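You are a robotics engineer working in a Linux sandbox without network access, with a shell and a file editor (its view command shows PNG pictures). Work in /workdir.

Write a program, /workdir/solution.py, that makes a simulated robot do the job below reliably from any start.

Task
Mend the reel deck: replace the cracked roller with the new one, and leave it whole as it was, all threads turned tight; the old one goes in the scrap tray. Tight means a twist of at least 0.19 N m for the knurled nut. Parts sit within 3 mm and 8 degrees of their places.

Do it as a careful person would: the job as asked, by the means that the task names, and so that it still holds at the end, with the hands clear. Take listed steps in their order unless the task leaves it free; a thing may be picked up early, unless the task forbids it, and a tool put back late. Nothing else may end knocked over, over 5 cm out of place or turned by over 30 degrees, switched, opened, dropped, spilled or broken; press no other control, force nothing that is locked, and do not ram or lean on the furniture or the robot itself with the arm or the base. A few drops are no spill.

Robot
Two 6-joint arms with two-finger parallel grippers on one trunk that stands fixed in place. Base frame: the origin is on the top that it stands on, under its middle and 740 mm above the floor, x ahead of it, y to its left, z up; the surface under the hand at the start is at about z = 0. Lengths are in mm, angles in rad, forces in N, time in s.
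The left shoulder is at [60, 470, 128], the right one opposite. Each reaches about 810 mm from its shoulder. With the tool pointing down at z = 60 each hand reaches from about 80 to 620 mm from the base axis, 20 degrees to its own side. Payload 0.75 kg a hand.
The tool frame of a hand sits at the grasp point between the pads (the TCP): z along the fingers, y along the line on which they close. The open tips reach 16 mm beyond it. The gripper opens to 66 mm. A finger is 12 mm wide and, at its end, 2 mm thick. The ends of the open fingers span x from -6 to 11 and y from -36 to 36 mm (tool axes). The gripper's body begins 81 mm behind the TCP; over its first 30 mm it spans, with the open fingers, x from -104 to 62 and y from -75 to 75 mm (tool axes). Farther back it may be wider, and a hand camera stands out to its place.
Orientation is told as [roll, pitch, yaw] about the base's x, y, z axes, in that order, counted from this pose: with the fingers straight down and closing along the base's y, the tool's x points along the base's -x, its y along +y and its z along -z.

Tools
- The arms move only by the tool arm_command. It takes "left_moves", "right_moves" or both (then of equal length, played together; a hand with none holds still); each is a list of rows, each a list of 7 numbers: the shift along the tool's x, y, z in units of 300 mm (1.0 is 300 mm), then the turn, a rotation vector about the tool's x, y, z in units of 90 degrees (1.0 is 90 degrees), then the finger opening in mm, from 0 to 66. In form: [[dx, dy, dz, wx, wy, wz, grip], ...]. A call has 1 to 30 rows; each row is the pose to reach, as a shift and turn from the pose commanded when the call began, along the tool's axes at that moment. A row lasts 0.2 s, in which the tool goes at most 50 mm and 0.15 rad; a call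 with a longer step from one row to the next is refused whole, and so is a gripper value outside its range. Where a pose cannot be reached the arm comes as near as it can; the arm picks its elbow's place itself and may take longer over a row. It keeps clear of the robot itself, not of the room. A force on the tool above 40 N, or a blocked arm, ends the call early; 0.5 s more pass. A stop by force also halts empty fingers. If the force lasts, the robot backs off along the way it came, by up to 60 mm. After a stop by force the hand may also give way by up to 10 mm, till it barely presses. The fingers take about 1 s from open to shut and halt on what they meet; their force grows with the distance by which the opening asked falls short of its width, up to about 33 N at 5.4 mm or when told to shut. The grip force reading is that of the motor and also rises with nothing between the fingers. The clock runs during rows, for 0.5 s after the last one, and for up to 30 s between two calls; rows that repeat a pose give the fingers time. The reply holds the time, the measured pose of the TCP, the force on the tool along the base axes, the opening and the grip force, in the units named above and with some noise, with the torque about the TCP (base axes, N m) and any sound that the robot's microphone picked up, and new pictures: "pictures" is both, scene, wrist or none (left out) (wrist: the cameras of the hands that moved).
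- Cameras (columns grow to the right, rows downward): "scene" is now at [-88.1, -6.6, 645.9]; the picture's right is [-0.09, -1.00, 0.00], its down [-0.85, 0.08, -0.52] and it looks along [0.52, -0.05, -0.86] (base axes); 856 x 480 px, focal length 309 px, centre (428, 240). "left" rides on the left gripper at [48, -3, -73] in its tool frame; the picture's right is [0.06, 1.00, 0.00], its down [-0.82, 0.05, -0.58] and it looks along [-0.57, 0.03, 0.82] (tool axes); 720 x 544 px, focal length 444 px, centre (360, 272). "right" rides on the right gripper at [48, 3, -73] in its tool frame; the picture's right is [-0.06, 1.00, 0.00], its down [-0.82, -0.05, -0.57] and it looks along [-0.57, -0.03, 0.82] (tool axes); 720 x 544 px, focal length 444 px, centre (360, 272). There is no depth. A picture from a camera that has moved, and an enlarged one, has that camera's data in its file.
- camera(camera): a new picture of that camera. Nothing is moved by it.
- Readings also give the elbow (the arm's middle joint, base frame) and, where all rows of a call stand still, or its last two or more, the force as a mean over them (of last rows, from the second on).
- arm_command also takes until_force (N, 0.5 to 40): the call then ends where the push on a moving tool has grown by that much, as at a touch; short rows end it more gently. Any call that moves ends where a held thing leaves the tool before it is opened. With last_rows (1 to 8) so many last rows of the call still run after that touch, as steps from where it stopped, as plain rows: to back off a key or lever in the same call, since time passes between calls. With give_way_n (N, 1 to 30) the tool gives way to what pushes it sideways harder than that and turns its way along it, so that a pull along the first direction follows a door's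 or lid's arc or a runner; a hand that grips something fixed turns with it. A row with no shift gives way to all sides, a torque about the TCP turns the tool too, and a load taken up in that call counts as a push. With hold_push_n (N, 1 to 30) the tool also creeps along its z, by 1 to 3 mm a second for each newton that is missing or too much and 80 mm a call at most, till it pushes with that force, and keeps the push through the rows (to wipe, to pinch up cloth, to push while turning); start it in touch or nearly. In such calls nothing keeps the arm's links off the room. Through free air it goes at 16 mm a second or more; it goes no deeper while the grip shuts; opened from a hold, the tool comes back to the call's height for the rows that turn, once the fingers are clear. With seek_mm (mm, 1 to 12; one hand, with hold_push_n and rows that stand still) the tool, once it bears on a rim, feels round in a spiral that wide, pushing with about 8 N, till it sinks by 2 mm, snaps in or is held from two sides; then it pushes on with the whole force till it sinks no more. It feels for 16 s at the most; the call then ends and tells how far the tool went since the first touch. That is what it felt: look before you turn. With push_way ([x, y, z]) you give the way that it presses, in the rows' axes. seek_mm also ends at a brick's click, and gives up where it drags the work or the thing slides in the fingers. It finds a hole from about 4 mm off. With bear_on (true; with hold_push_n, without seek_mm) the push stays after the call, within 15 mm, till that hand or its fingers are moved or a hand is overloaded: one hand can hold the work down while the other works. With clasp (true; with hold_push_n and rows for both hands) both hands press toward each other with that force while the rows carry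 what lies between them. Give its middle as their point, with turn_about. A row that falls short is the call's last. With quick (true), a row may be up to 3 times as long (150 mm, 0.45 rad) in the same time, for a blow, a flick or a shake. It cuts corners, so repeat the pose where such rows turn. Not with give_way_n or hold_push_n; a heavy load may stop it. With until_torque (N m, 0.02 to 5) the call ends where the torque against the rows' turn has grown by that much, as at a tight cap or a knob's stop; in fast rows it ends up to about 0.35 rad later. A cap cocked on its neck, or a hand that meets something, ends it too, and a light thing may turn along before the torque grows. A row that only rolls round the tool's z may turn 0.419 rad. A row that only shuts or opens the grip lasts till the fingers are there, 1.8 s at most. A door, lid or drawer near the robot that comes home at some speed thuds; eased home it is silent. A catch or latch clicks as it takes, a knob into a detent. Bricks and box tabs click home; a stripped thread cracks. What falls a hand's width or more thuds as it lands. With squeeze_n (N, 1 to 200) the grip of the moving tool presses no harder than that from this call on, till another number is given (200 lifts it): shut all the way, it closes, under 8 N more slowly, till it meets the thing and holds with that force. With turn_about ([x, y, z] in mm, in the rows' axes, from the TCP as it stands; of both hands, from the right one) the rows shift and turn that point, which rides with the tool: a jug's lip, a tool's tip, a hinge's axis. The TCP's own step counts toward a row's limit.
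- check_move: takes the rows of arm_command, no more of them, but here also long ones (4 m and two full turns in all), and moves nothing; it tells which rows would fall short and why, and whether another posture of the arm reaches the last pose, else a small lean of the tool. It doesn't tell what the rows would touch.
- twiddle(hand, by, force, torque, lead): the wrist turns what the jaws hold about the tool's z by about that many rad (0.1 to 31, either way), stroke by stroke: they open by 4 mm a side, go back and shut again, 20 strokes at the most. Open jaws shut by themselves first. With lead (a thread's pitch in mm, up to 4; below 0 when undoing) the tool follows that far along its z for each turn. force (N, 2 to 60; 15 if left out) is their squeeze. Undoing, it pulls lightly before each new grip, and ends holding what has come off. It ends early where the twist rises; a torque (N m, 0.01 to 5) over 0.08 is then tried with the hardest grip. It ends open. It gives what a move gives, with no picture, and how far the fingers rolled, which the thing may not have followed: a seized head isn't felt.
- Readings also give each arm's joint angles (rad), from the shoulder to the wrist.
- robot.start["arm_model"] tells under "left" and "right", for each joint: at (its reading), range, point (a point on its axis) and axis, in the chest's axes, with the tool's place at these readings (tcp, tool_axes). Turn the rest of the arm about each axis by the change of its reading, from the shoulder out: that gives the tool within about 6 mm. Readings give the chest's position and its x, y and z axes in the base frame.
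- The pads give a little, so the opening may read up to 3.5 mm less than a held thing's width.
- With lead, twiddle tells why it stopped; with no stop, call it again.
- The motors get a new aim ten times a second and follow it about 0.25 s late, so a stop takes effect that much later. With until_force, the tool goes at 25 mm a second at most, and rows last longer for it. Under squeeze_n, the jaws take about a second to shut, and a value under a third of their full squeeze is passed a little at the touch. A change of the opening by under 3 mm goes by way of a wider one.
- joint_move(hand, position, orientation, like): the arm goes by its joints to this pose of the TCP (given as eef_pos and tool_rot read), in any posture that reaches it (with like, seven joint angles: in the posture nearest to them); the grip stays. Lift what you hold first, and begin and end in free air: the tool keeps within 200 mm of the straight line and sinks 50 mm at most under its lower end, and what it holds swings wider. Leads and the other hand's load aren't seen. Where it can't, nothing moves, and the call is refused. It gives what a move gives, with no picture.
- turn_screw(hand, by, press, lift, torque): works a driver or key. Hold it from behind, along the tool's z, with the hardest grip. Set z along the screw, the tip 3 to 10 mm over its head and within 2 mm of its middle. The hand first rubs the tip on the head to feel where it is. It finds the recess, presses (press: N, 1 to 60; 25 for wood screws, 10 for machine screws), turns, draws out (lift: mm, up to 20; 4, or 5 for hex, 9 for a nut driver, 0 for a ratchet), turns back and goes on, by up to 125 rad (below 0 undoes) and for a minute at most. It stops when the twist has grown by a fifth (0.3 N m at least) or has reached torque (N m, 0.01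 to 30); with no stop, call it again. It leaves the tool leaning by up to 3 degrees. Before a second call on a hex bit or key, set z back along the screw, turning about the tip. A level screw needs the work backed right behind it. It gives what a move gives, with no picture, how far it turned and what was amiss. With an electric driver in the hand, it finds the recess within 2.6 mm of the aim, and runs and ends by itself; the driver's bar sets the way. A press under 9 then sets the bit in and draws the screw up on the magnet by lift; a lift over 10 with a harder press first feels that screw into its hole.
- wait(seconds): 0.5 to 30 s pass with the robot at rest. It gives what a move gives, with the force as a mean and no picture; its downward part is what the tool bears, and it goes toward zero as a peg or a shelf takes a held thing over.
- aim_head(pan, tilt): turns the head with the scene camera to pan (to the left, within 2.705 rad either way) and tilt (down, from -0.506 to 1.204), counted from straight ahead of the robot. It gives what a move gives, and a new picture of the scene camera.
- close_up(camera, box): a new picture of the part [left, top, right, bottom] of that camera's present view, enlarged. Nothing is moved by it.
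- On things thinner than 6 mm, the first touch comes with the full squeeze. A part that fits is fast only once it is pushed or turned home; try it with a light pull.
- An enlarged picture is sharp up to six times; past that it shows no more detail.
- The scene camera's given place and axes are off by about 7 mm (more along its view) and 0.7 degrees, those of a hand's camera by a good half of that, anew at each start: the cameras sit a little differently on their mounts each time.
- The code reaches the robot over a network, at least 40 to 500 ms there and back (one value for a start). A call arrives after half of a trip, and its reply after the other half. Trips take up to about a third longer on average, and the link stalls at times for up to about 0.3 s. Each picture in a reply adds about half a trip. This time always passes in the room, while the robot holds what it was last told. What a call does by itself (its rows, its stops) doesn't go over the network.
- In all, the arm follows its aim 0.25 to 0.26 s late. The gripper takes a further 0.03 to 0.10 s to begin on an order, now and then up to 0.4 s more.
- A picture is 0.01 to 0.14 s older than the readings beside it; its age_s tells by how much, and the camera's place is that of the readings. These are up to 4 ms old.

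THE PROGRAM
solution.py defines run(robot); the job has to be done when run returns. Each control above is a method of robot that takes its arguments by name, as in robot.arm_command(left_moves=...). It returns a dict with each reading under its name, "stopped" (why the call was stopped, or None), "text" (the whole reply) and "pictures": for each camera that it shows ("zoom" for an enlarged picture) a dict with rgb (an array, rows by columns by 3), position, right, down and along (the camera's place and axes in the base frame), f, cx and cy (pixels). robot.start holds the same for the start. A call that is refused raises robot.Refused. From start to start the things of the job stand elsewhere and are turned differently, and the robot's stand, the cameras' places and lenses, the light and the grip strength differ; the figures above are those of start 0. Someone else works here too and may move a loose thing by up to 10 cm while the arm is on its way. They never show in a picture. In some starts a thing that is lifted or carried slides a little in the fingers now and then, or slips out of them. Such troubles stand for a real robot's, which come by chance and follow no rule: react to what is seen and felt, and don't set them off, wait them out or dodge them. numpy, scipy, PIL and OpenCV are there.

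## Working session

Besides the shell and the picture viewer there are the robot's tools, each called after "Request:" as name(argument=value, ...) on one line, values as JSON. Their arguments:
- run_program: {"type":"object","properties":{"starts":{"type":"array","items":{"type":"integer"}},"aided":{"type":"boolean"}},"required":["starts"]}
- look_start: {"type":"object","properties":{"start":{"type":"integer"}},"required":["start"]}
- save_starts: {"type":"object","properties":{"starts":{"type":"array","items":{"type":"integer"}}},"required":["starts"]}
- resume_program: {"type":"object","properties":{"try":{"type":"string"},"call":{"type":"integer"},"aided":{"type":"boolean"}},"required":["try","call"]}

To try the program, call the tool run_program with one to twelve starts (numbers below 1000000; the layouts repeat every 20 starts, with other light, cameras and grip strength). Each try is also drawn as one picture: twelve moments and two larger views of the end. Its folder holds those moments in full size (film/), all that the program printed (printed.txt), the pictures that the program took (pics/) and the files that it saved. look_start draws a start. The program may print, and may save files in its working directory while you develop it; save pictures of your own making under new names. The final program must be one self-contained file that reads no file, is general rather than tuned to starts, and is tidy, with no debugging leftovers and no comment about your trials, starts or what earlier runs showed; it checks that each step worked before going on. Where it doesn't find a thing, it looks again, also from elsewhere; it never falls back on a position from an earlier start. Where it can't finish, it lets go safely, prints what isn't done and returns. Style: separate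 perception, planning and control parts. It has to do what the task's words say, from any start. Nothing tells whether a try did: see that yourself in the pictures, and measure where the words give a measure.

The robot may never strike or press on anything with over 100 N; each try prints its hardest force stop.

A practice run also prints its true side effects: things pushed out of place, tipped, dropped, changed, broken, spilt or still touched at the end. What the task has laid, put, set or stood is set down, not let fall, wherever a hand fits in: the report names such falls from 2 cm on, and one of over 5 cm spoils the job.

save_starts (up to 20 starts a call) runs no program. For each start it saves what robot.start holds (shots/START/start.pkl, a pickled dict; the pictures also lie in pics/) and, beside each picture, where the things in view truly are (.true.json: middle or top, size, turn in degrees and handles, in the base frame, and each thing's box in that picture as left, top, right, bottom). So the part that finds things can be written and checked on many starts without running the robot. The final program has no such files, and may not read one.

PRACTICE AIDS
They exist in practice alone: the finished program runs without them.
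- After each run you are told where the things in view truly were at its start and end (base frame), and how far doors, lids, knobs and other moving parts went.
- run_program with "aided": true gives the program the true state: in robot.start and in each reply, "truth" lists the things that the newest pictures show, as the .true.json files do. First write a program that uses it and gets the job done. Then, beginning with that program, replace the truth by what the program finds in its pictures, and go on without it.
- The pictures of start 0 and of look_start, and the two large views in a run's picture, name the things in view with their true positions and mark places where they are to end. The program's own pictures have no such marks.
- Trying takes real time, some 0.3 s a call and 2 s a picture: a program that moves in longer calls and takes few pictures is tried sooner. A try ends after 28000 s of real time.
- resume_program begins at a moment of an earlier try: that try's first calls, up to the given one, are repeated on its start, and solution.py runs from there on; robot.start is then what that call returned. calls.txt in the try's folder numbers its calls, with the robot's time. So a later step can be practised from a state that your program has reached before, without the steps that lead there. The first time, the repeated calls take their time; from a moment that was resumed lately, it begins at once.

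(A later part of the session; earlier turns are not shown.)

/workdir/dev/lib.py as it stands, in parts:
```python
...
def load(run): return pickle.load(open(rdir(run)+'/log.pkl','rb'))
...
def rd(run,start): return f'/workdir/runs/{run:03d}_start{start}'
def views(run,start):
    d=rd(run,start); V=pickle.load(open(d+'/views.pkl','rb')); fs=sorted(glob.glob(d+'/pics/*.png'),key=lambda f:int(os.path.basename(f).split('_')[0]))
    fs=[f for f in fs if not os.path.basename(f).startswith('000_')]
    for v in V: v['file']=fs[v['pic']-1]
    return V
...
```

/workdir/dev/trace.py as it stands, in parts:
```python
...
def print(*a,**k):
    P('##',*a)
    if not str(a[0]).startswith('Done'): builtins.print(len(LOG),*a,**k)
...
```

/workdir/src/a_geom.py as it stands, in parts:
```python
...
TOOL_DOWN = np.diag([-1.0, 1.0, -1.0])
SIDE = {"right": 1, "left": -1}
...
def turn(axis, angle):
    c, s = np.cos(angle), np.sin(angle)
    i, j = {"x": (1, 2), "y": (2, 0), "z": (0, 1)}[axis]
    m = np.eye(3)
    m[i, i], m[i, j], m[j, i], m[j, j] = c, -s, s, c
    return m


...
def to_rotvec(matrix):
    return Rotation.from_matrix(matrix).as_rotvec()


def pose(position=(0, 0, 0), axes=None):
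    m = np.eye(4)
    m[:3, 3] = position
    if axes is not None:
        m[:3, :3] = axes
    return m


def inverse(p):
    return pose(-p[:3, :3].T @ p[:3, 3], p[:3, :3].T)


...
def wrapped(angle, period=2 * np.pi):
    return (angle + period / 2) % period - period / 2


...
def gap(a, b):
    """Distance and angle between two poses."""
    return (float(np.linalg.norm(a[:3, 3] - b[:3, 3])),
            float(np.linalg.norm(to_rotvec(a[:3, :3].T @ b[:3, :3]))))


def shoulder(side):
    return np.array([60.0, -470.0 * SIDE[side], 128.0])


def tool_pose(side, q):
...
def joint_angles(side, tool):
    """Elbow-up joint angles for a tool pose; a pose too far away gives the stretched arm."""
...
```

```bash
cd /workdir && cat src/g_mend.py; cat dev/mk.sh dev/trace.py dev/res.py dev/sub.py dev/lib.py; ls dev runs
```

```text
class Mender(Workplace):
    """The steps of the job. Each may be begun again after a trouble."""

    STROKE = 2.6
    TWIST = 0.245

    def __init__(self, robot):
        super().__init__(robot)
        self.undone = dict.fromkeys(SIDE, 0.0)
        self.first_heights = {}

    def tool_for(self, part, place):
        return place @ inverse(part.hold)

    def grasp_for(self, hand, part, leans=LEANS):
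        return best_pose(hand, grasps(part.shape, part.place, leans), part.shape.waist + 14, self.blocks(part))

    def open_for(self, hand, part):
        if hand.opening != part.shape.waist + 14:
            hand.grip(part.shape.waist + 14)

    def pick(self, hand, part):
        """Take a part and lift it a little. Tell whether it came."""
        self.open_for(hand, part)
        if not self.hover(hand, part):
            raise Trouble(f"the {part.name} is not where it was seen")
        for distance in (26, 26, 26):
            choice = self.grasp_for(hand, part) or self.grasp_for(hand, part, PLUMB)
            if choice is None:
                raise Trouble(f"the {hand.side} hand cannot get at the {part.name}")
            part.place, part.hold = choice
            planned = part.place
            hand.travel(backed(self.tool_for(part, planned), distance))
            if not self.sight(hand, part, 8):
                raise Trouble(f"the {part.name} is not where it was seen")
            if gap(part.place, planned)[0] < 5:
                break
        hand.settle(self.tool_for(part, part.place), 1.0, 1.5)
        hand.grip(0, squeeze_n=200)
        if abs(hand.reading("gripper_width") - part.shape.waist) > 4:
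            raise Trouble(f"the fingers missed the {part.name}")
        hand.load, start = part, hand.true()
        if not hand.pull():
            hand.move(start, step=3, free=False)
            self.let_go(hand)
            return False
        hand.move(raised(start, 28), step=4, free=False)
        self.look(hand)
        return True

    def let_go(self, hand):
        part, hand.load = hand.load, None
        self.open_for(hand, part)
        hand.renew_aim()
        hand.glide(backed(hand.true(), 40), step=8)

    def take(self, hand, part):
        """Get a part into a hand, upright in its fingers, wherever and however it lies."""
        for _ in range(14):
            holder = self.holder(part)
            if holder is hand and tilt_of(pose(axes=TOOL_DOWN) @ part.hold) < 0.25:
                return
            if holder:
                self.put_aside(holder, part, also=hand)
                continue
            if part.lost:
                self.search(part)
            hands = hand, self.hands[other(hand.side)]
            picker = next((h for leans in (LEANS, PLUMB) for h in hands if self.grasp_for(h, part, leans)), None)
            if picker is None:
                part.lost = True
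                raise Trouble(f"neither hand can get at the {part.name}")
            if not self.pick(self.use(picker.side), part):
                raise Trouble(f"the {part.name} does not come away")
        raise Trouble(f"the {part.name} could not be brought into the {hand.side} hand")

    def set_down(self, hand, part, place):
        hand.travel(self.tool_for(part, raised(place, 16)))
        self.look(hand)
        hand.settle(self.tool_for(part, raised(place, 8)), 2, 1.5)
        hand.move(self.tool_for(part, raised(place, -2.5)), step=3, free=False)
        part.place = place
        self.let_go(hand)
        self.sight(hand, part, 10, fallen=True)

    def put_aside(self, hand, part, also=None):
        """Set a held part on a free spot of the bench, which a second hand may have to reach too."""
        also = also or hand
        near = (150, 0) if also is not hand else (130, -SIDE[hand.side] * (240 if part.shape is NUT else 120))
        spots = [spot for spot in free_spots(*bare_bench(self.overview()), part.shape, near, self.deck[:3, :3])[:300]
                 if spot[0, 3] > 70 and also.reaches(pointing_down(spot[:3, 3] + (0, 0, 100)))]
        for resting, spot in itertools.product(rests(part.shape, part.hold), spots):
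            choices = [(turned @ resting, part.hold) for turned in spun(part.shape, spot)]
            choice = best_pose(hand, choices, part.shape.waist + 14, self.blocks(part), margin=20)
            if choice:
                return self.set_down(hand, part, choice[0])
        raise Trouble(f"there is no free spot for the {part.name}")

    def insert(self, hand, part, seat, entry):
        """Lower a held part over its pins, which it meets `entry` mm above its seat."""
        self.find_bearings(hand)
        hand.travel(self.tool_for(part, raised(seat, entry + 40)))
        self.look(hand)
        for attempt in range(4):
            over_pins = raised(seat, entry + 4)
            hand.settle(self.tool_for(part, raised(over_pins, 8)), 1.0, 2.0)
            for _ in range(3):
                self.look(hand)
                if np.linalg.norm((part.place - over_pins)[:2, 3]) < 0.6 and part.place[2, 3] < over_pins[2, 3] + 2:
                    break
                hand.settle(self.tool_for(part, over_pins), 0.4, 1.2)
            hand.move(self.tool_for(part, raised(seat, entry - 6.5)), step=2, free=False)
            self.look(hand)
            if part.place[2, 3] < seat[2, 3] + entry - 3 and tilt_of(part.place) < 0.06:
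                hand.move(self.tool_for(part, raised(seat, -3)), step=2, free=False)
                part.place = seat
                self.let_go(hand)
                return self.sight(hand, part, 6)
        raise Trouble(f"the {part.name} does not go over its pins")

    def on_stud(self, side):
        return self.sits_at(self.nuts[side], STUDS[side] + (0, 0, THREAD / 2), 2.5, THREAD)

    def over_nut(self, hand, wrist, above=0.0):
        """Set the wrist, and centre the open fingers on the stud at the nut's height."""
        hand.renew_aim()
        hand.roll(wrist - hand.wrist())
        yaw = yaw_of(inverse(self.deck) @ hand.true())
        hand.settle(self.on_deck(STUDS[hand.side] + (0, 0, self.undone[hand.side] + above), yaw) @ inverse(hold_for(NUT)))

    def nut_height(self, hand):
        """See how much higher the nut between the open fingers stands than it did at first."""
        nut = self.nuts[hand.side]
        self.over_nut(hand, hand.wrist_for(self.on_deck(STUDS[hand.side], viewing_yaw(hand.side))), 8.0)
        if not self.sight(hand, nut, 6) or not self.on_stud(hand.side):
            raise Trouble(f"the {nut.name} is not on its stud")
        return nut.place[2, 3] - self.first_heights.setdefault(hand.side, nut.place[2, 3])

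    def stroke(self, hand, way, **options):
        """Turn the nut by one swing of the wrist, down (1) or up (-1). Tell whether it went freely."""
        nut = self.nuts[hand.side]
        self.over_nut(hand, -way * self.STROKE, -1.0)
        hand.grip(0, squeeze_n=22)
        if abs(hand.reading("gripper_width") - NUT.waist) > 4:
            raise Trouble(f"the fingers missed the {nut.name}")
        start = hand.wrist()
        stopped = hand.roll(way * self.STROKE - start, **options)["stopped"]
        self.undone[hand.side] = np.clip(self.undone[hand.side] - (hand.wrist() - start) * PITCH / (2 * np.pi), 0, THREAD)
        nut.place = self.on_deck(STUDS[hand.side] + (0, 0, self.undone[hand.side]))
        self.open_for(hand, nut)
        return not stopped

    def approach_nut(self, hand):
        self.open_for(hand, self.nuts[hand.side])
        self.find_bearings(hand)
        hand.travel(self.on_deck(STUDS[hand.side] + (0, 0, 35), viewing_yaw(hand.side)) @ inverse(hold_for(NUT)))
        self.look(hand)
        return self.nut_height(hand)

    def remove_nut(self, side):
        hand, nut = self.use(side), self.nuts[side]
        for _ in range(5):
            if not self.on_stud(side):
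                return self.clear_away(hand, nut)
            self.undone[side] = np.clip(self.approach_nut(hand), 0, THREAD - PITCH)
            while self.undone[side] < THREAD:
                self.stroke(hand, -1)
            self.nut_height(hand)
            self.pick(hand, nut)
        raise Trouble(f"the {nut.name} does not come off")

    def clear_away(self, hand, part):
        """See that a part stands on the bench."""
        for _ in range(3):
            if not part.lost and not self.holder(part) and part.place[2, 3] < 15 and tilt_of(part.place) < 0.1:
                return
            self.take(hand, part)
            self.put_aside(hand, part)
        raise Trouble(f"the {part.name} does not stay on the bench")

    def remove_cover(self):
        self.clear_away(self.hands[self.nearer_side(self.deck)], self.cover)

    def tray_has_moved(self):
        tray = self.tray
        if not self.find_tray(self.overview()) and not any(map(self.find_tray, self.overviews())):
            raise Trouble("the scrap tray was not found")
        return gap(tray, self.tray)[0] > 15

    def scrap_roller(self):
        for _ in range(3):
            hand = self.hands[self.nearer_side(self.tray)]
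            self.take(hand, self.old)
            for _ in range(3):
                hand.travel(pointing_down(self.tray[:3, 3] + (0, 0, TRAVEL_HEIGHT), viewing_yaw(hand.side)))
                if not self.tray_has_moved():
                    break
            self.set_down(hand, self.old, upright(self.tray[:3, 3] + (0, 0, TRAY_FLOOR), viewing_yaw(hand.side)))
            if self.tray_has_moved():
                self.old.lost = True
            if self.is_scrapped():
                return
        raise Trouble("the cracked roller does not stay in the tray")

    def is_scrapped(self):
        return not self.old.lost and over(self.tray, TRAY_SIZE, self.old.place[:3, 3], -15) and self.old.place[2, 3] < 25

    def fit_part(self, side, part, seat, entry):
        for _ in range(3):
            hand = self.hands[side]
            self.take(hand, part)
            yaw = viewing_yaw(side) if part.shape.is_round else 0.0
            self.insert(self.use(side), part, self.on_deck(seat, yaw), entry - seat[2])
            if self.sits_at(part, seat, height=3.0):
                return
        raise Trouble(f"the {part.name} does not sit in its place")

    def fit_roller(self):
        self.fit_part("right", self.new, PIN, PIN_TOP)

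    def fit_cover(self):
        self.fit_part(self.nearer_side(self.deck), self.cover, COVER_SEAT, STUD_TOP - 10)

    def fit_nut(self, side):
        hand, nut = self.use(side), self.nuts[side]
        if not self.on_stud(side):
            self.fit_part(side, nut, STUDS[side] + (0, 0, THREAD), STUD_TOP)
        self.undone[side] = np.clip(self.approach_nut(hand), 0, THREAD)
        for _ in range(6):
            free = all(self.stroke(hand, 1, until_torque=0.1) for _ in range(3 if self.undone[side] > 4 else 6))
            height = self.nut_height(hand)
            self.undone[side] = np.clip(height, 0, THREAD)
            if not free and height < 1.0:
                return self.tighten(hand)
        raise Trouble(f"the {nut.name} does not run down")

    def tighten(self, hand):
        """Turn on with the hardest grip, until the nut resists the twist from the start of a fresh grip."""
        nut, free = self.nuts[hand.side], []
        for attempt in range(6):
            self.over_nut(hand, 0.0, -1.0)
            free += [hand.twist(0.06) for _ in range(4)][1:]
            hand.grip(0, squeeze_n=200)
            twists = [hand.twist(0.06) for _ in range(5)]
            while len(twists) < 12 and np.mean(twists[-4:]) - np.mean(free) < self.TWIST:
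                twists.append(hand.twist(0.06))
            self.open_for(hand, nut)
            if attempt and np.mean(twists[1:5]) - np.mean(free) > self.TWIST - 0.01 * attempt:
                return hand.glide(raised(hand.true(), 40), step=8)
        raise Trouble(f"the {nut.name} does not get tight")

    def withdraw(self):
        """After a trouble: open empty fingers and lift both hands clear."""
        for hand in self.hands.values():
            if not hand.load and hand.opening < 30:
                hand.grip(44)
            if hand.true()[2, 3] < TRAVEL_HEIGHT - 10:
                hand.renew_aim()
                hand.move(raised(hand.true(), TRAVEL_HEIGHT - hand.true()[2, 3]), step=8, free=False)

    def persist(self, step, *arguments, tries=5):
        for left in reversed(range(tries)):
            try:
                if self.deck_moved:
                    self.survey()
                    self.deck_moved = False
                return step(*arguments)
            except Trouble as trouble:
                if not left:
                    raise
                print(f"{trouble}; trying again")
                self.deck_moved = self.deck_moved or isinstance(trouble, DeckMoved)
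                with contextlib.suppress(Trouble):
                    self.withdraw()

    def begin(self):
        for hand in self.hands.values():
            self.calibrate(hand)
        self.aim_head()
        self.survey()
        for part, seat in ((self.cover, COVER_SEAT), (self.old, PIN), *[(self.nuts[s], STUDS[s]) for s in SIDE]):
            part.place, part.lost = self.on_deck(seat), False
        self.gauge_cover()
        for guess in self.candidates(self.new, self.overview())[:1]:
            self.new.place, self.new.lost = guess, False

    def finish(self):
        if not any(map(self.find_deck, self.overviews())):
            raise Trouble("the closed deck is not seen")

    def give_up(self):
        """Set down what is held, on a free spot or else beside the deck, and lift the hands clear."""
        for hand in self.hands.values():
            with contextlib.suppress(Trouble):
                self.withdraw()
                if hand.load:
                    self.put_aside(hand, hand.load)
            with contextlib.suppress(Trouble):
                self.rest(hand)
                if hand.load:
                    hand.move(raised(hand.true(), -hand.true()[2, 3]), step=8, free=False, until_force=18)
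                    self.let_go(hand)

    def steps(self):
        return [("find the things", self.begin),
                ("take off the left nut", self.remove_nut, "left"),
                ("take off the right nut", self.remove_nut, "right"),
                ("take off the cover", self.remove_cover),
                ("put the cracked roller in the scrap tray", self.scrap_roller),
                ("fit the new roller", self.fit_roller),
                ("fit the cover", self.fit_cover),
                ("fit and tighten the right nut", self.fit_nut, "right"),
                ("fit and tighten the left nut", self.fit_nut, "left"),
                ("bring the hands clear", self.finish)]


def run(robot):
    mender = Mender(robot)
    steps = mender.steps()
    for done, (name, *step) in enumerate(steps):
        try:
            mender.persist(*step)
        except Trouble as trouble:
            mender.give_up()
            print(f"Stopped: {trouble}. Not done: {', '.join(name for name, *_ in steps[done:])}.")
            return
        print(f"Done: {name}.")
#!/bin/bash
# mk.sh -> traced build;  mk.sh final -> clean build;  mk.sh eN eM -> traced + dev/eN.py ...
cd /workdir
if [ "$1" = final ]; then cat src/[a-z]_*.py > solution.py
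else cat src/[a-z]_*.py dev/trace.py $(for e in "$@"; do echo dev/$e.py; done) > solution.py; fi
python3 -c "import solution"; wc -l solution.py

# ---- development tracing
import pickle, functools, traceback, time
np.set_printoptions(linewidth=220,suppress=True,precision=2)
LOG=[]; VIEWS=[]; ST={'truth':[],'pics':0,'depth':0,'clock':0}
KNOWN=('clock','left_','right_','chest','head pan','left joints','right joints')
import builtins
def P(*a):
    with open('trace.txt','a') as f: builtins.print(f"[{len(LOG)+ST.get('base',0)} t{ST['clock']:.0f}]"+' '*ST['depth'],*[' '.join(str(x).split()) for x in a],file=f)
def print(*a,**k):
    P('##',*a)
    if not str(a[0]).startswith('Done'): builtins.print(len(LOG),*a,**k)
_call=Link.call
def _logged(self,name,**kw):
    r=_call(self,name,**kw)
    LOG.append((len(LOG)+1,name,kw,{k:v for k,v in r.items() if k!='pictures'}))
    if r.get('pictures'): ST['pics']+=1
    if 'truth' in r: ST['truth']=r['truth']
    if 'clock' in r: ST['clock']=r['clock']
    for l in r['text'].split('\n'):
        if l and l!='taken' and not l.startswith(KNOWN) and 'f, cx and cy' not in l: P('>>',name,l[:200])
    return r
Link.call=_logged
NAMES={'left nut':'knurled nut','right nut':'knurled nut','cover':'head cover'}
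def tr(w,part):
    if not ST['truth']: return ''
    dk=[t for t in ST['truth'] if t['name']=='portable reel deck']
    if dk: ST['deck']=np.array([*dk[0]['centre'][:2],0])
    c=apply(inverse(w.deck),apply(part.place,(0,0,part.shape.size[2]/2)))
    T=[t for t in ST['truth'] if t['name']==NAMES.get(part.name,part.name)]
    if not T or 'deck' not in ST: return 'T none'
    t=min(T,key=lambda t:np.linalg.norm(t['centre']-ST['deck']-c))
    return f"| T {t['centre']} err {(c-(t['centre']-ST['deck'])).round(1)} yaw {t['yaw']} tilt {t['tilt']}"
def desc(w,part):
    return f"{part.name} at {apply(inverse(w.deck),part.place[:3,3])} tilt {np.degrees(tilt_of(part.place)):.1f} {tr(w,part)}"
def wrapm(cls,name,before=None,after=None):
    f=getattr(cls,name)
    @functools.wraps(f)
    def g(self,*a,**k):
        if before: P(name,before(self,*a,**k))
        ST['depth']+=1
        try: r=f(self,*a,**k)
        finally: ST['depth']-=1
        if after:
            m=after(r,self,*a,**k)
            if m: P(name,'->',m)
        return r
    setattr(cls,name,g)
def wrapf(name):
    f=globals()[name]
    def g(view,*a,**k):
        t=time.process_time(); r=f(view,*a,**k); ST[name]=f"{r.found}/{r.shown}"+(f" ({time.process_time()-t:.1f}s)" if time.process_time()-t>1.5 else '')
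        VIEWS.append(dict(call=len(LOG),pic=ST['pics'],fn=name,camera=view.camera.copy(),hidden=np.packbits(view.hidden),args=[x if isinstance(x,(np.ndarray,float,int)) else ([n for n in ('NUT','COVER','NEW_ROLLER','OLD_ROLLER','DECK','CLOSED_DECK') if globals()[n] is x] or [None])[0] for x in a],place=r.place,found=r.found,shown=r.shown))
        return r
    globals()[name]=g
for n in ('fit_deck','fit_held','fit_resting','fit_anyhow','fit_cover'): wrapf(n)
_look=Workplace.look
def look(self,hand):
    old=hand.true(); ST['fit_deck']=ST['fit_held']=None
    try: return _look(self,hand)
    finally:
        m=f"pic{ST['pics']} tcp {apply(inverse(self.deck),hand.true()[:3,3])} Fz {hand.reading('ft_force')[2]}"
        if ST['fit_deck']: m+=f" deck {ST['fit_deck']} d{hand.true()[:3,3]-old[:3,3]} {np.degrees(gap(old,hand.true())[1]):.2f}deg"
        if hand.load: p=hand.load; m+=f" held {ST['fit_held']} {p.hold[:3,3]} {np.degrees(p.hold[:2,2]).round(1)} w{hand.reading('gripper_width')} {desc(self,p)}"
        P('look',m)
Workplace.look=look
nm=lambda s,*a,**k:' '.join(getattr(x,'name',getattr(x,'side',x if isinstance(x,str) else '')) for x in a)
for n in ('pick','take','put_aside','insert','search','let_go','tighten'): wrapm(Mender,n,nm)
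wrapm(Workplace,'sight',None,lambda r,s,h,p,*a,**k:f"{r} {ST.get('fit_resting')} {ST.pop('fit_anyhow','')} {desc(s,p)}")
wrapm(Workplace,'find_deck',None,lambda r,s,v:f"{r} {ST.get('fit_deck')} {s.deck is not None and (s.deck[:3,3],np.degrees(yaw_of(s.deck)))}")
wrapm(Workplace,'find_tray',None,lambda r,s,v:f"{r} {s.tray is not None and s.tray[:3,3]}")
wrapm(Workplace,'candidates',None,lambda r,s,p,v:str([g[:3,3].round() for g in r]))
wrapm(Mender,'set_down',lambda s,h,p,place:f"{p.name} {place[:3,3]} yaw {yaw_of(place):.2f}")
def nutyaw(s,h): return [(t['centre'],t['yaw']) for t in ST['truth'] if t['name']=='knurled nut' and 'deck' in ST and np.linalg.norm(t['centre']-ST['deck']-STUDS[h.side])<30]
wrapm(Mender,'stroke',None,lambda r,s,h,way,**k:f"{r} wrist {h.wrist():.2f} Mz {LOG[-2][3][h.side+'_moment'][2]} w {LOG[-2][3][h.side+'_gripper_width']} tcp {apply(inverse(s.deck),h.true()[:3,3])-STUDS[h.side]} {nutyaw(s,h)}")
wrapm(Hand,'twist',None,lambda r,h,a:f"{r} w {h.reading('gripper_width')} wrist {np.degrees(h.wrist()):.1f} {[t['yaw'] for t in ST['truth'] if t['name']=='knurled nut']}")
def _wc(r,s,g):
    c=Part('cover',COVER); c.place=r; d=inverse(s.deck)@r
    return f"deck {ST['fit_deck']} cover {ST['fit_cover']} range {s.cover_range:.4f} d {(r-g)[:3,3]} rot {np.degrees(to_rotvec(d[:3,:3]))} {desc(s,c)}"
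wrapm(Workplace,'watch_cover',None,_wc)
wrapm(Hand,'pull',None,lambda r,h:f"{r} Fz {h.reading('ft_force')[2]}")
_run=run
def run(robot):
    ST['truth']=robot.start.get('truth',[])
    try: _run(robot)
    except Exception: traceback.print_exc(file=__import__('sys').stdout)
    finally:
        pickle.dump(LOG,open('log.pkl','wb')); pickle.dump(VIEWS,open('views.pkl','wb'))
_persist=Mender.persist
def snapshot(m):
    return dict(call=len(LOG)+ST.get('base',0),readings={k:v for k,v in m.link.readings.items() if k!='pictures'},deck=m.deck,tray=m.tray,scene_error=m.scene_error,cover_range=m.cover_range,undone=m.undone,first=m.first_heights,
      parts=[(p.place,p.hold,p.lost) for p in m.parts],
      hands={s:{k:(v if k!='load' else (m.parts.index(v) if v else None)) for k,v in h.__dict__.items() if k!='link'} for s,h in m.hands.items()})
SNAPS=[]
def snap(self,why):
    SNAPS.append(copy.deepcopy(snapshot(self))); pickle.dump(SNAPS,open('snaps.pkl','wb')); P('snapshot',len(SNAPS),why,'call',len(LOG)+ST.get('base',0))
def persist(self,step,*a,**k):
    _persist(self,step,*a,**k); snap(self,step.__name__)
Mender.persist=persist
_withdraw=Mender.withdraw
def withdraw(self): _withdraw(self); snap(self,'trouble')
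Mender.withdraw=withdraw
# res.py RUN START SNAP STEP [call] -> dev/eR.py (resume harness); prints the call to resume from
import sys,pickle,base64
run,start,k,step=map(int,sys.argv[1:5]); d=f'/workdir/runs/{run:03d}_start{start}'
S=pickle.load(open(d+'/snaps.pkl','rb'))[k-1]
if len(sys.argv)>5: S['call']=int(sys.argv[5]); S['stale']=True; S.pop('readings',None)
if 'readings' not in S: S['readings']=[r for n,_,_,r in pickle.load(open(d+'/log.pkl','rb')) if n<=S['call'] and 'left_eef_pos' in r][-1]
open('/workdir/dev/eR.py','w').write(f'''
import base64
_S=pickle.loads(base64.b64decode({base64.b64encode(pickle.dumps(S))!r}))
ST['base']=_S['call']
_init=Mender.__init__
def _restore(m,robot):
    Hand.__init__=lambda h,link,side:None
    _init(m,robot); m.link.readings=_S['readings']
    m.deck,m.tray,m.scene_error,m.cover_range,m.undone,m.first_heights=[_S[k] for k in('deck','tray','scene_error','cover_range','undone','first')]
    for p,(a,b,c) in zip(m.parts,_S['parts']): p.place,p.hold,p.lost=a,b,c
    for s,h in m.hands.items():
        h.__dict__.update(_S['hands'][s]); h.link=m.link; h.load=None if h.load is None else m.parts[h.load]
        if _S.get('stale'): h.lose_aim()
    m.scene=View(m.link.call('camera',camera='scene')['pictures']['scene'])
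    if 'fix' in globals(): fix(m)
Mender.__init__=_restore
_steps=Mender.steps
Mender.steps=lambda m:_steps(m)[{step}:globals().get('LAST',99)]
''')
print(f'{run:03d}_start{start}','call',S['call'])
def sub(f,a,b,n=1):
    s=open(f).read(); assert s.count(a)>=1,(f,a); assert n==0 or s.count(a)==n,(f,a,s.count(a)); open(f,'w').write(s.replace(a,b))
A,B,C,D,E_,F,G=['/workdir/src/'+x+'.py' for x in('a_geom','b_vision','c_things','d_plan','e_hand','f_job','g_mend')]
T='/workdir/dev/trace.py'
import sys,glob,json,os,pickle
from PIL import Image, ImageDraw
for f in sorted(glob.glob('/workdir/src/[a-z]_*.py')): exec(compile(open(f).read(),f,'exec'))
np.set_printoptions(linewidth=200,suppress=True,precision=2)
def rdir(run): return glob.glob(f'/workdir/runs/{run:03d}_*')[0]
def load(run): return pickle.load(open(rdir(run)+'/log.pkl','rb'))
def pic(f):
    j=json.load(open(f[:-4]+'.json')); p={k:(np.array(v) if isinstance(v,list) else v) for k,v in j.items()}
    p['rgb']=np.array(Image.open(f).convert('RGB')); return p
def sheet(files,out='/workdir/view/a.png',cols=3,scale=0.6,labels=None):
    ims=[Image.open(f).convert('RGB') if isinstance(f,str) else Image.fromarray(f) for f in files]
    w=int(max(i.width for i in ims)*scale); h=int(max(i.height for i in ims)*scale)
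    W=Image.new('RGB',(w*cols,h*((len(ims)+cols-1)//cols))); d=ImageDraw.Draw(W)
    for k,im in enumerate(ims):
        W.paste(im.resize((int(im.width*scale),int(im.height*scale)),Image.LANCZOS),((k%cols)*w,(k//cols)*h))
        lab=labels[k] if labels else (os.path.basename(files[k]) if isinstance(files[k],str) else '')
        d.text(((k%cols)*w+3,(k//cols)*h+3),str(lab),fill=(255,255,0))
    W.save(out)
def crop(view,centre,half,zoom,pts=(),gamma=0.7):
    u,v=np.round(view.project(np.array(centre,float))).astype(int)
    im=cv2.copyMakeBorder(view.rgb,half,half,half,half,cv2.BORDER_CONSTANT)
    u=int(np.clip(u,0,view.rgb.shape[1])); v=int(np.clip(v,0,view.rgb.shape[0]))
    im=cv2.resize(im[v:v+2*half,u:u+2*half],None,fx=zoom,fy=zoom,interpolation=cv2.INTER_CUBIC)
    im=(255*(im/255.)**gamma).astype(np.uint8)
    cols=[(0,255,0),(255,0,255),(0,255,255),(255,255,0),(255,0,0),(80,80,255)]
    for k,P in enumerate(pts):
        for q in view.project(np.array(P,float).reshape(-1,3)):
            q=(q-(u-half,v-half)+0.5)*zoom-0.5
            cv2.circle(im,(int(round(q[0])),int(round(q[1]))),1,cols[k%6],-1)
    return im
def circ(c,r,n=24):
    a=np.arange(n)*2*np.pi/n; return np.array(c)+r*np.c_[np.cos(a),np.sin(a),0*a]
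def rd(run,start): return f'/workdir/runs/{run:03d}_start{start}'
def views(run,start):
    d=rd(run,start); V=pickle.load(open(d+'/views.pkl','rb')); fs=sorted(glob.glob(d+'/pics/*.png'),key=lambda f:int(os.path.basename(f).split('_')[0]))
    fs=[f for f in fs if not os.path.basename(f).startswith('000_')]
    for v in V: v['file']=fs[v['pic']-1]
    return V
def mkview(v):
    p=pic(v['file']); w=View(p,v['camera']); w.hidden=np.unpackbits(v['hidden'])[:w.light.size].reshape(w.light.shape); return w
def overlay(w,items,gamma=0.7,zoom=1):
    im=(255*(w.rgb/255.)**gamma).astype(np.uint8)
    im=cv2.resize(im,None,fx=zoom,fy=zoom,interpolation=cv2.INTER_CUBIC)
    for w,outline,place in items:
        pts,px,n,ok,shown=find_edges(w,outline,place,3); uv=w.project(pts)
        for q,r,o,s,nn in zip(uv,px,ok,shown,n):
            if s: cv2.circle(im,tuple(np.round((q+.5)*zoom-.5).astype(int)),2,(0,255,0) if o and abs((q-r)@nn)<1.2 else (255,0,255),-1)
    return im

def show(V,half=80,zoom=3,cols=4):
    ims=[];labs=[]
    for v in V:
        w=mkview(v); sh=globals()[v['args'][0]]
        o=overlay(w,[(w,sh.outline,v['place'])],zoom=zoom,gamma=.6); h=int(half*zoom)
        u,vv=np.round(w.project(apply(v['place'],(0,0,12)))*zoom).astype(int); o=cv2.copyMakeBorder(o,h,h,h,h,cv2.BORDER_CONSTANT)
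        u=np.clip(u,0,o.shape[1]-2*h); vv=np.clip(vv,0,o.shape[0]-2*h)
        ims.append(o[vv:vv+2*h,u:u+2*h]); labs.append(f"{os.path.basename(v['file'])} p{v['pic']} {v['fn']} {v['found']}/{v['shown']}")
    sheet(ims,cols=cols,scale=1,labels=labs)
dev:
base.py
dbg.py
e1.py
e2.py
e3.py
e4.py
e5.py
e6.py
e7.py
e8.py
eR.py
edge.py
f1.py
f2.py
fing.pkl
fing2.pkl
g1.py
g2.py
g3.py
g4.py
g5.py
g6.py
g7.py
j1.py
j2.py
kin.py
lag.py
lib.py
m0.py
m1.py
mk.sh
res.py
sub.py
t1.py
t2.py
trace.py
util.py
x.py

runs:
002_start0
003_start0
004_start0
005_start0
006_start0
007_start0
008_start0
009_start0
010_start0
011_start0
011_start1
011_start2
012_start1
013_start1
013_start10
013_start11
013_start12
013_start2
013_start3
013_start4
013_start5
013_start6
013_start7
013_start8
013_start9
014_start1
014_start4
015_start9
```

```bash
cd /workdir && ls -lt dev | head -12; cat dev/j1.py; echo ------; cat dev/j2.py; echo -----; cat dev/e8.py; echo ----; cat runs/015_start9/trace.txt | cut -c1-260
```

```text
total 176
-rw-r--r-- 1 agent agent 3600 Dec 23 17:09 lib.py
-rw-r--r-- 1 agent agent 9258 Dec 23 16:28 eR.py
-rw-r--r-- 1 agent agent   77 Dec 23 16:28 e8.py
-rwxr-xr-x 1 agent agent  321 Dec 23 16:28 mk.sh
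-rw-r--r-- 1 agent agent 1447 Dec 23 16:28 res.py
-rw-r--r-- 1 agent agent 6239 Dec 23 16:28 trace.py
-rw-r--r-- 1 agent agent  294 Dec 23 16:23 sub.py
-rw-r--r-- 1 agent agent 2400 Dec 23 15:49 e7.py
-rw-r--r-- 1 agent agent 1535 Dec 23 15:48 lag.py
-rw-r--r-- 1 agent agent  687 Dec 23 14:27 e1.py
-rw-r--r-- 1 agent agent 1272 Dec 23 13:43 t2.py
__name__='x'
exec(open('/workdir/dev/m1.py').read())
P.update({'zp': 62.59, 'c0': 81.0, 'c1': 101.52, 'cy': 17.52, 'm0': -108.17, 'm1': -81.12, 'my0': -112.58, 'my1': -55.58, 'rx': 60.38, 'ry': 70.25, 'rr': 29.93, 'rz0': 63.8, 'rz1': 67.46, 'ring': 22.99, 'ringz': 69.04, 'kx0': -105.01, 'kx1': -87.59, 'ky': -4.84, 'kw': 10.99, 'kz0': 64.11, 'kz1': 67.66, 'ch': 125.5, 'chz': 62.09, 'vz0': 90.18})
F,NOM,mounts=pickle.load(open('dev/fing2.pkl','rb')); mount={'left':mounts[0],'right':mounts[1]}
L=load(5); E=model(P)
def jac(h,q):
    p,R=fk(h,q); J=np.zeros((6,6))
    for j in range(6):
        d=q.copy(); d[j]+=1e-5; p2,R2=fk(h,d); J[:,j]=np.r_[(p2-p)/1000,Rot.from_matrix(R2@R.T).as_rotvec()]/1e-5
    return J
rows=[]
for l in L:
    if l[1]!='arm_command': continue
    r=l[4]; h='right' if 'right_moves' in l[3] else 'left'
    qc=ik(h,*l[5][h]); qr=np.delete(r[h+'_joint angles'],2); J=jac(h,qr)
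    tau=J.T@np.r_[r[h+'_ft_force'],r[h+'_moment']]
    p,R=fk(h,qr); rad=np.hypot(p[0]-60,abs(p[1])*0+p[1]+470*SIDE[h])
    rows.append(np.r_[tau,qr-qc,rad,300*np.sin(qr[1]+qr[2])])
rows=np.array(rows)
for j in range(6):
    A=np.c_[rows[:,j],np.ones(len(rows))]
    if j==1: A=np.c_[A,rows[:,12]/500]
    c,*_=np.linalg.lstsq(A,rows[:,6+j]*1000,rcond=None); print(j,'mrad per Nm, const',c,'resid',np.std(A@c-rows[:,6+j]*1000),'tau range',np.percentile(rows[:,j],[2,98]))
fs=[f for f in sorted(glob.glob(rdir(5)+'/pics/*t.png'))[2:]]
LL=[l for l in L if l[3].get('pictures')]
for f,l in zip(fs,LL):
    if any(k in f for k in('147','148','149')): continue
    h='right' if 'right' in f else 'left'; v=View(pic(f)); t0=v.t-[370,-30,0]
    R,t,g,H=max((track(v,E,R,t,prior=(v.R,t0,0.05,10)) for R,t in coarse(v,E,v.R,t0)),key=lambda r:r[2].sum())
    Rt=R@mount[h][0].T; pt=t+[370,-30,0]-Rt@mount[h][1]
    r=l[4]; pr,Rr=np.array(r[h+'_eef_pos']),rpy2R(r[h+'_tool_rot'])
    print(h,'dp',pt-pr,'dq',np.round((ik(h,pt,Rt)-ik(h,pr,Rr))*1000,1),'q',np.round(ik(h,pr,Rr),2))
------
exec(open('/workdir/dev/util.py').read())
L=load(5)
def jac(h,q,back):
    p,R=fk(h,q); p=p-back*R[:,2]; J=np.zeros((6,6))
    for j in range(6):
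        d=q.copy(); d[j]+=1e-5; p2,R2=fk(h,d); p2=p2-back*R2[:,2]; J[:,j]=np.r_[(p2-p)/1000,Rot.from_matrix(R2@R.T).as_rotvec()]/1e-5
    return J
for back in (0,100,199.75):
  rows=[]
  for l in L:
    if l[1]!='arm_command': continue
    r=l[4]; h='right' if 'right_moves' in l[3] else 'left'
    qc=ik(h,*l[5][h]); qr=np.delete(r[h+'_joint angles'],2); J=jac(h,qr,back)
    tau=J.T@np.r_[r[h+'_ft_force'],r[h+'_moment']]
    p,R=fk(h,qr); rad=np.hypot(p[0]-60,p[1]+470*SIDE[h])
    rows.append(np.r_[tau,qr-qc,rad])
  rows=np.array(rows)
  for j in range(6):
    A=np.c_[rows[:,j],np.ones(len(rows))]
    if j==1: A=np.c_[A,rows[:,12]/500]
    c,*_=np.linalg.lstsq(A,rows[:,6+j]*1000,rcond=None); print(back,j,c,'resid %.1f of %.1f'%(np.std(A@c-rows[:,6+j]*1000),np.std(rows[:,6+j]*1000)),np.percentile(rows[:,j],[2,98]))
for l in L[32:52]:
    r=l[4]; h='right'; qc=ik(h,*l[5][h]); qr=np.delete(r[h+'_joint angles'],2)
    print(l[2],np.round((qr-qc)*1000),r[h+'_ft_force'],r[h+'_moment'])
-----
LAST=3
def fix(m):
    m.nuts['right'].lost=True; m.hands['right'].opening=0
----
[183 t0] take right right nut
[183 t0]  search right nut
[187 t344]   candidates -> [array([ 250., -189., 5.])]
[189 t350]   look pic4 tcp [-62.61 -67.49 185.42] Fz -6.8 deck 74/82 d[3.78 9.32 0.12] 3.35deg
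[192 t356]    look pic5 tcp [-124.25 -163.43 86.02] Fz 5.0
[192 t356]   sight -> True 52/74 86/110 (6.7s) right nut at [-113.46 -170.03 23.01] tilt 178.5 | T [257.0, -201.0, 12.0] err [-0.2 1. -0.5] yaw -83.0 tilt 180
[192 t356]  pick right right nut
[195 t366]    look pic6 tcp [-112.85 -170.12 80.32] Fz -0.1
[195 t366]   sight -> True 101/128 101/128 (6.8s) right nut at [-113.32 -169.35 21.83] tilt 179.0 | T [257.0, -201.0, 12.0] err [-0.1 1.6 -1.7] yaw -83.0 tilt 180
[199 t383]    look pic7 tcp [ -99.94 -187.21 40.82] Fz 4.4
[199 t383]   sight -> True 92/125 right nut at [-107.08 -164.03 29.2 ] tilt 177.6 | T [257.0, -201.0, 12.0] err [6.4 7.1 5.7] yaw -83.0 tilt 180
[201 t386]    look pic8 tcp [-103.54 -186.11 47.02] Fz -3.5
[201 t386]   sight -> True 79/124 right nut at [-105.81 -165.22 27.11] tilt 177.9 | T [257.0, -201.0, 12.0] err [7.6 6. 3.6] yaw -83.0 tilt 180
[206 t394]   pull -> True Fz -9.4
[208 t396]   look pic9 tcp [-103.04 -174.11 49.12] Fz -9.6 held 54/89 [ 8.37 -0.62 0.39] [-32.5 1.6] w24.8 right nut at [-105.13 -167.36 53.67] tilt 176.3 | T [259.0, -202.0, 39.0] err [6.5 5. 3.2] yaw -84.0 tilt 179
[208 t396]  put_aside right right nut
[209 t396]   set_down right nut [ 114.27 -242.72 13. ] yaw 0.20
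[214 t412]    look pic11 tcp [-255.52 -215.81 35.42] Fz 4.9 held 49/72 [7.24 0.16 1.11] [-29.2 -1.2] w24.8 right nut at [-258.69 -216.26 28.84] tilt 94.0 | T [110.0, -235.0, 28.0] err [12.7 -9.6 0. ] yaw -62.0 tilt 92
[216 t417]    let_go right
[219 t421]     look pic12 tcp [-292.41 -222.83 39.32] Fz -9.5
[219 t421]    sight -> True 62/112 63/91 right nut at [-260.2 -220.4 16.55] tilt 95.3 | T [108.0, -236.0, 13.0] err [ 13.1 -12.7 2.5] yaw -74.0 tilt 90
[219 t421]  pick right right nut
[224 t435]    look pic13 tcp [-247.52 -220.6 85.42] Fz 6.5
[224 t435]   sight -> True 47/98 67/99 (6.7s) right nut at [-274.43 -208.6 13.47] tilt 88.0 | T [108.0, -236.0, 13.0] err [-1.3 0.3 0.9] yaw -74.0 tilt 90
[228 t449]    look pic14 tcp [-239.13 -200.5 44.62] Fz 5.1
[228 t449]   sight -> True 67/99 right nut at [-273.64 -201.81 16.24] tilt 88.1 | T [108.0, -236.0, 13.0] err [-0.5 6.9 3.6] yaw -74.0 tilt 90
[233 t463]    look pic15 tcp [-231.73 -192.79 41.22] Fz 4.4
[233 t463]   sight -> True 60/85 right nut at [-274.56 -199.67 19.08] tilt 89.2 | T [108.0, -236.0, 13.0] err [-1.4 9. 6.2] yaw -74.0 tilt 90
[237 t470]   pull -> True Fz -7.2
[239 t472]   look pic16 tcp [-253.83 -194.4 52.42] Fz -9.0 held 46/62 [-8.82 -0.14 20.99] [38. 0.4] w24.8 right nut at [-275.04 -199.32 45.75] tilt 91.7 | T [106.0, -234.0, 38.0] err [0.2 7.3 7.4] yaw -74.0 tilt 90
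[239 t472]  put_aside right right nut
[240 t472]   set_down right nut [ 108. -184. 0.] yaw 1.37
[245 t486]    look pic18 tcp [-266.06 -151.71 36.62] Fz 3.6 held 39/52 [-2.05 -0.21 25.62] [19.7 0.5] w24.8 right nut at [-268.97 -166.86 16.07] tilt 21.4 | T [104.0, -190.0, 24.0] err [-2.2 -2.7 2.8] yaw 87.0 tilt 3
[247 t491]    let_go right
[250 t495]     look pic19 tcp [-259.16 -139.51 58.92] Fz -6.5
[250 t495]    sight -> True 62/62 69/69 right nut at [-264.66 -154.23 0.99] tilt 5.4 | T [107.0, -182.0, 12.0] err [-1.8 -1.2 0.4] yaw 86.0 tilt 0
[250 t495]  pick right right nut
[254 t504]    look pic20 tcp [-264.45 -154.61 82.02] Fz 6.4
[254 t504]   sight -> True 81/86 85/86 (6.9s) right nut at [-261.64 -152.48 -1.28] tilt 0.9 | T [107.0, -182.0, 12.0] err [ 1.2 -0.5 -1.8] yaw 86.0 tilt 0
[256 t513]    look pic21 tcp [-261.46 -152.41 50.92] Fz 7.0
[256 t513]   sight -> True 74/85 right nut at [-261.46 -152.88 -0.69] tilt 0.4 | T [107.0, -182.0, 12.0] err [ 1.5 -0.9 -1.2] yaw 86.0 tilt 0
[264 t525]   pull -> True Fz -8.8
[266 t527]   look pic22 tcp [-261.25 -154.51 51.72] Fz -8.7 held 56/60 [ 0.29 -0.43 25.41] [0.4 0.9] w24.4 right nut at [-261.08 -155.15 26.32] tilt 1.5 | T [108.0, -184.0, 38.0] err [ 0.7 -1. -0.2] yaw 86.0 tilt 0
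[266 t527] put_aside right right nut
[267 t527]  set_down right nut [ 128. -312. 0.] yaw 1.57
[271 t536]   look pic24 tcp [-244.78 -287. 42.82] Fz 6.4 held 45/59 [ 0.27 -0.63 25.19] [0.7 1.5] w24.4 right nut at [-244.38 -287.38 17.63] tilt 1.0 | T [127.0, -319.0, 29.0] err [-1.6 1.5 0.1] yaw 142.0 tilt 1
[273 t540]   let_go right
[276 t543]    look pic25 tcp [-244.48 -286.1 64.02] Fz -8.7
[276 t543]   sight -> True 80/86 80/86 right nut at [-246.16 -286.51 -1.07] tilt 1.0 | T [126.0, -319.0, 12.0] err [-2.3 2.4 -1.6] yaw 141.0 tilt 0
[276 t543] snapshot 1 remove_nut call 276
[276 t543] ## Done: take off the right nut.
```

```bash
cd /workdir && cat > dev/j3.py <<'EOF'
exec(open('/workdir/dev/lib.py').read())
def told_of(r,side): return pose(r[side+'_eef_pos'],Rotation.from_euler('xyz',r[side+'_tool_rot']).as_matrix()@TOOL_DOWN)
def head(side,t):
    o=t[:3,3]-shoulder(side); return turn('z',np.arctan2(o[1],o[0]))
def cart(side,t0,T0,t1):
    e=head(side,t0).T@T0[:3,:3]@t0[:3,:3].T@head(side,t0); h=head(side,t1)
    return pose(t1[:3,3]+T0[:3,3]-t0[:3,3],h@e@h.T@t1[:3,:3])
def joint(side,t0,T0,t1):
    dq=wrapped(joint_angles(side,T0)-joint_angles(side,t0))
    return tool_pose(side,joint_angles(side,t1)+dq)
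def jac(side,q):
    p=tool_pose(side,q); J=np.zeros((6,6))
    for j in range(6):
        d=q.copy(); d[j]+=1e-5; p2=tool_pose(side,d); J[:,j]=np.r_[p2[:3,3]-p[:3,3],to_rotvec(p2[:3,:3]@p[:3,:3].T)]/1e-5
    return J
DATA={}
for start in range(1,13):
    d=rd(13,start)
    try: S=pickle.load(open(d+'/snaps.pkl','rb'))
    except Exception as e: print(start,e); continue
    L=pickle.load(open(d+'/log.pkl','rb')); V=views(13,start)
    deck=S[0]['deck']; mounts={s:S[0]['hands'][s]['mount'] for s in SIDE}
    seq={'left':[],'right':[]}
    for v in V:
        if v['fn']!='fit_deck': continue
        side='left' if v['file'].endswith('left.png') else 'right' if v['file'].endswith('right.png') else None
        if not side or v['found']<36 or v['found']<0.6*v['shown']: continue
        r=[x[3] for x in L if x[0]<=v['call'] and 'left_eef_pos' in x[3]][-1]
        seq[side].append((told_of(r,side),deck@inverse(v['place'])@v['camera']@inverse(mounts[side]),v['call']))
    DATA[start]=seq
pickle.dump(DATA,open('/workdir/dev/j3.pkl','wb'))
for name,f in (('cart',cart),('joint',joint)):
    near=[];far=[]
    for start,seq in DATA.items():
        for side,s in seq.items():
            for (t0,T0,_),(t1,T1,_) in zip(s,s[1:]):
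                p=f(side,t0,T0,t1); e=np.r_[(p-T1)[:3,3],np.degrees(gap(p,T1)[1])]
                (near if gap(t0,t1)[0]<25 else far).append(e)
    for n,a in (('near',near),('far',far)):
        a=np.abs(a); print(name,n,len(a),'median',np.median(a,0),'p90',np.percentile(a,90,0),'max',a.max(0))
for start,seq in DATA.items():
    for side,s in seq.items():
        dq=np.array([wrapped(joint_angles(side,T)-joint_angles(side,t)) for t,T,_ in s])*1000
        if len(dq): print(start,side,len(dq),np.median(dq,0).round(),dq.std(0).round(),'qelbow',min(joint_angles(side,T)[2] for t,T,_ in s).round(2))
EOF
python3 dev/j3.py
```

```text
cart near 187 median [0.15 0.15 0.18 0.1 ] p90 [0.38 0.34 0.43 0.22] max [0.75 1.46 1.06 0.75]
cart far 187 median [0.22 0.25 0.29 0.24] p90 [0.7  0.81 0.9  0.59] max [1.61 4.35 2.32 1.46]
joint near 187 median [0.17 0.15 0.16 0.09] p90 [0.39 0.4  0.53 0.18] max [1.13 1.75 1.44 0.75]
joint far 187 median [0.3  0.45 0.29 0.13] p90 [1.25 1.69 1.36 0.44] max [3.5  5.4  5.97 1.4 ]
1 left 9 [-17.  18. -33.  75.  16. -56.] [ 0.  8. 15.  1.  9.  1.] qelbow 0.73
1 right 7 [   6.  -72.  115.   26. -121.   56.] [1. 4. 8. 0. 4. 1.] qelbow 1.09
2 left 17 [  4.   6. -13. -42. -10. -34.] [2. 4. 8. 3. 6. 2.] qelbow 0.95
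2 right 27 [-15.  43. -72.  -8.  47. -66.] [ 1. 11. 22.  2. 17.  2.] qelbow 0.78
3 left 9 [ 27.  -4.   1. -25. -29.  30.] [1. 1. 2. 1. 1. 1.] qelbow 0.81
3 right 7 [  1. -23.  32.   6. -27. -15.] [0. 1. 2. 1. 1. 0.] qelbow 1.05
4 left 24 [ 18.   3. -12. -10.  10.  30.] [ 2.  9. 18.  3. 13.  2.] qelbow 0.7
4 right 22 [-14. -39.  51.  48. -15.  16.] [ 2.  6. 11.  3.  9.  2.] qelbow 0.9
5 left 9 [ 25. -67.  91.  -9. -44.  17.] [2. 2. 7. 1. 5. 3.] qelbow 1.47
6 left 26 [-37.   3.  -8.  43.  -2.  19.] [ 2.  7. 14.  3. 13.  2.] qelbow 0.89
6 right 21 [-11.  36. -51. -38.  35. -36.] [3. 3. 6. 5. 4. 6.] qelbow 0.92
7 left 17 [ 29. -15.  18. -46. -42.  19.] [1. 1. 3. 2. 2. 3.] qelbow 0.98
7 right 27 [ 23. -22.  29.  -6. -68.  35.] [1. 2. 4. 2. 3. 2.] qelbow 0.9
8 left 7 [ -5. -64. 107. -31. -22.  56.] [1. 3. 7. 1. 4. 1.] qelbow 0.95
9 left 7 [ -4. -32.  43.   6. -50. -18.] [0. 1. 2. 1. 1. 0.] qelbow 0.98
9 right 25 [ 28.  24. -40. -53.  -0.  44.] [ 2.  7. 12.  3. 10.  3.] qelbow 0.84
10 left 22 [ 40.   1.   5. -69. -20.  11.] [4. 2. 3. 4. 3. 8.] qelbow 0.94
10 right 22 [  6.  -3.  -1.  -4.  -9. -54.] [2. 5. 9. 3. 9. 3.] qelbow 1.03
11 left 17 [-14. -13.   7.  39.  26. -32.] [1. 3. 6. 2. 5. 2.] qelbow 0.82
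11 right 28 [ -1.   2. -10.  -3.  35. -47.] [3. 2. 3. 3. 3. 4.] qelbow 1.36
12 left 23 [ 38. -69. 106. -25. -74.  55.] [ 2.  5. 14.  3. 10.  2.] qelbow 1.05
12 right 23 [ 37.  23. -36.  -3.  30. -10.] [4. 3. 6. 4. 4. 6.] qelbow 0.95
```

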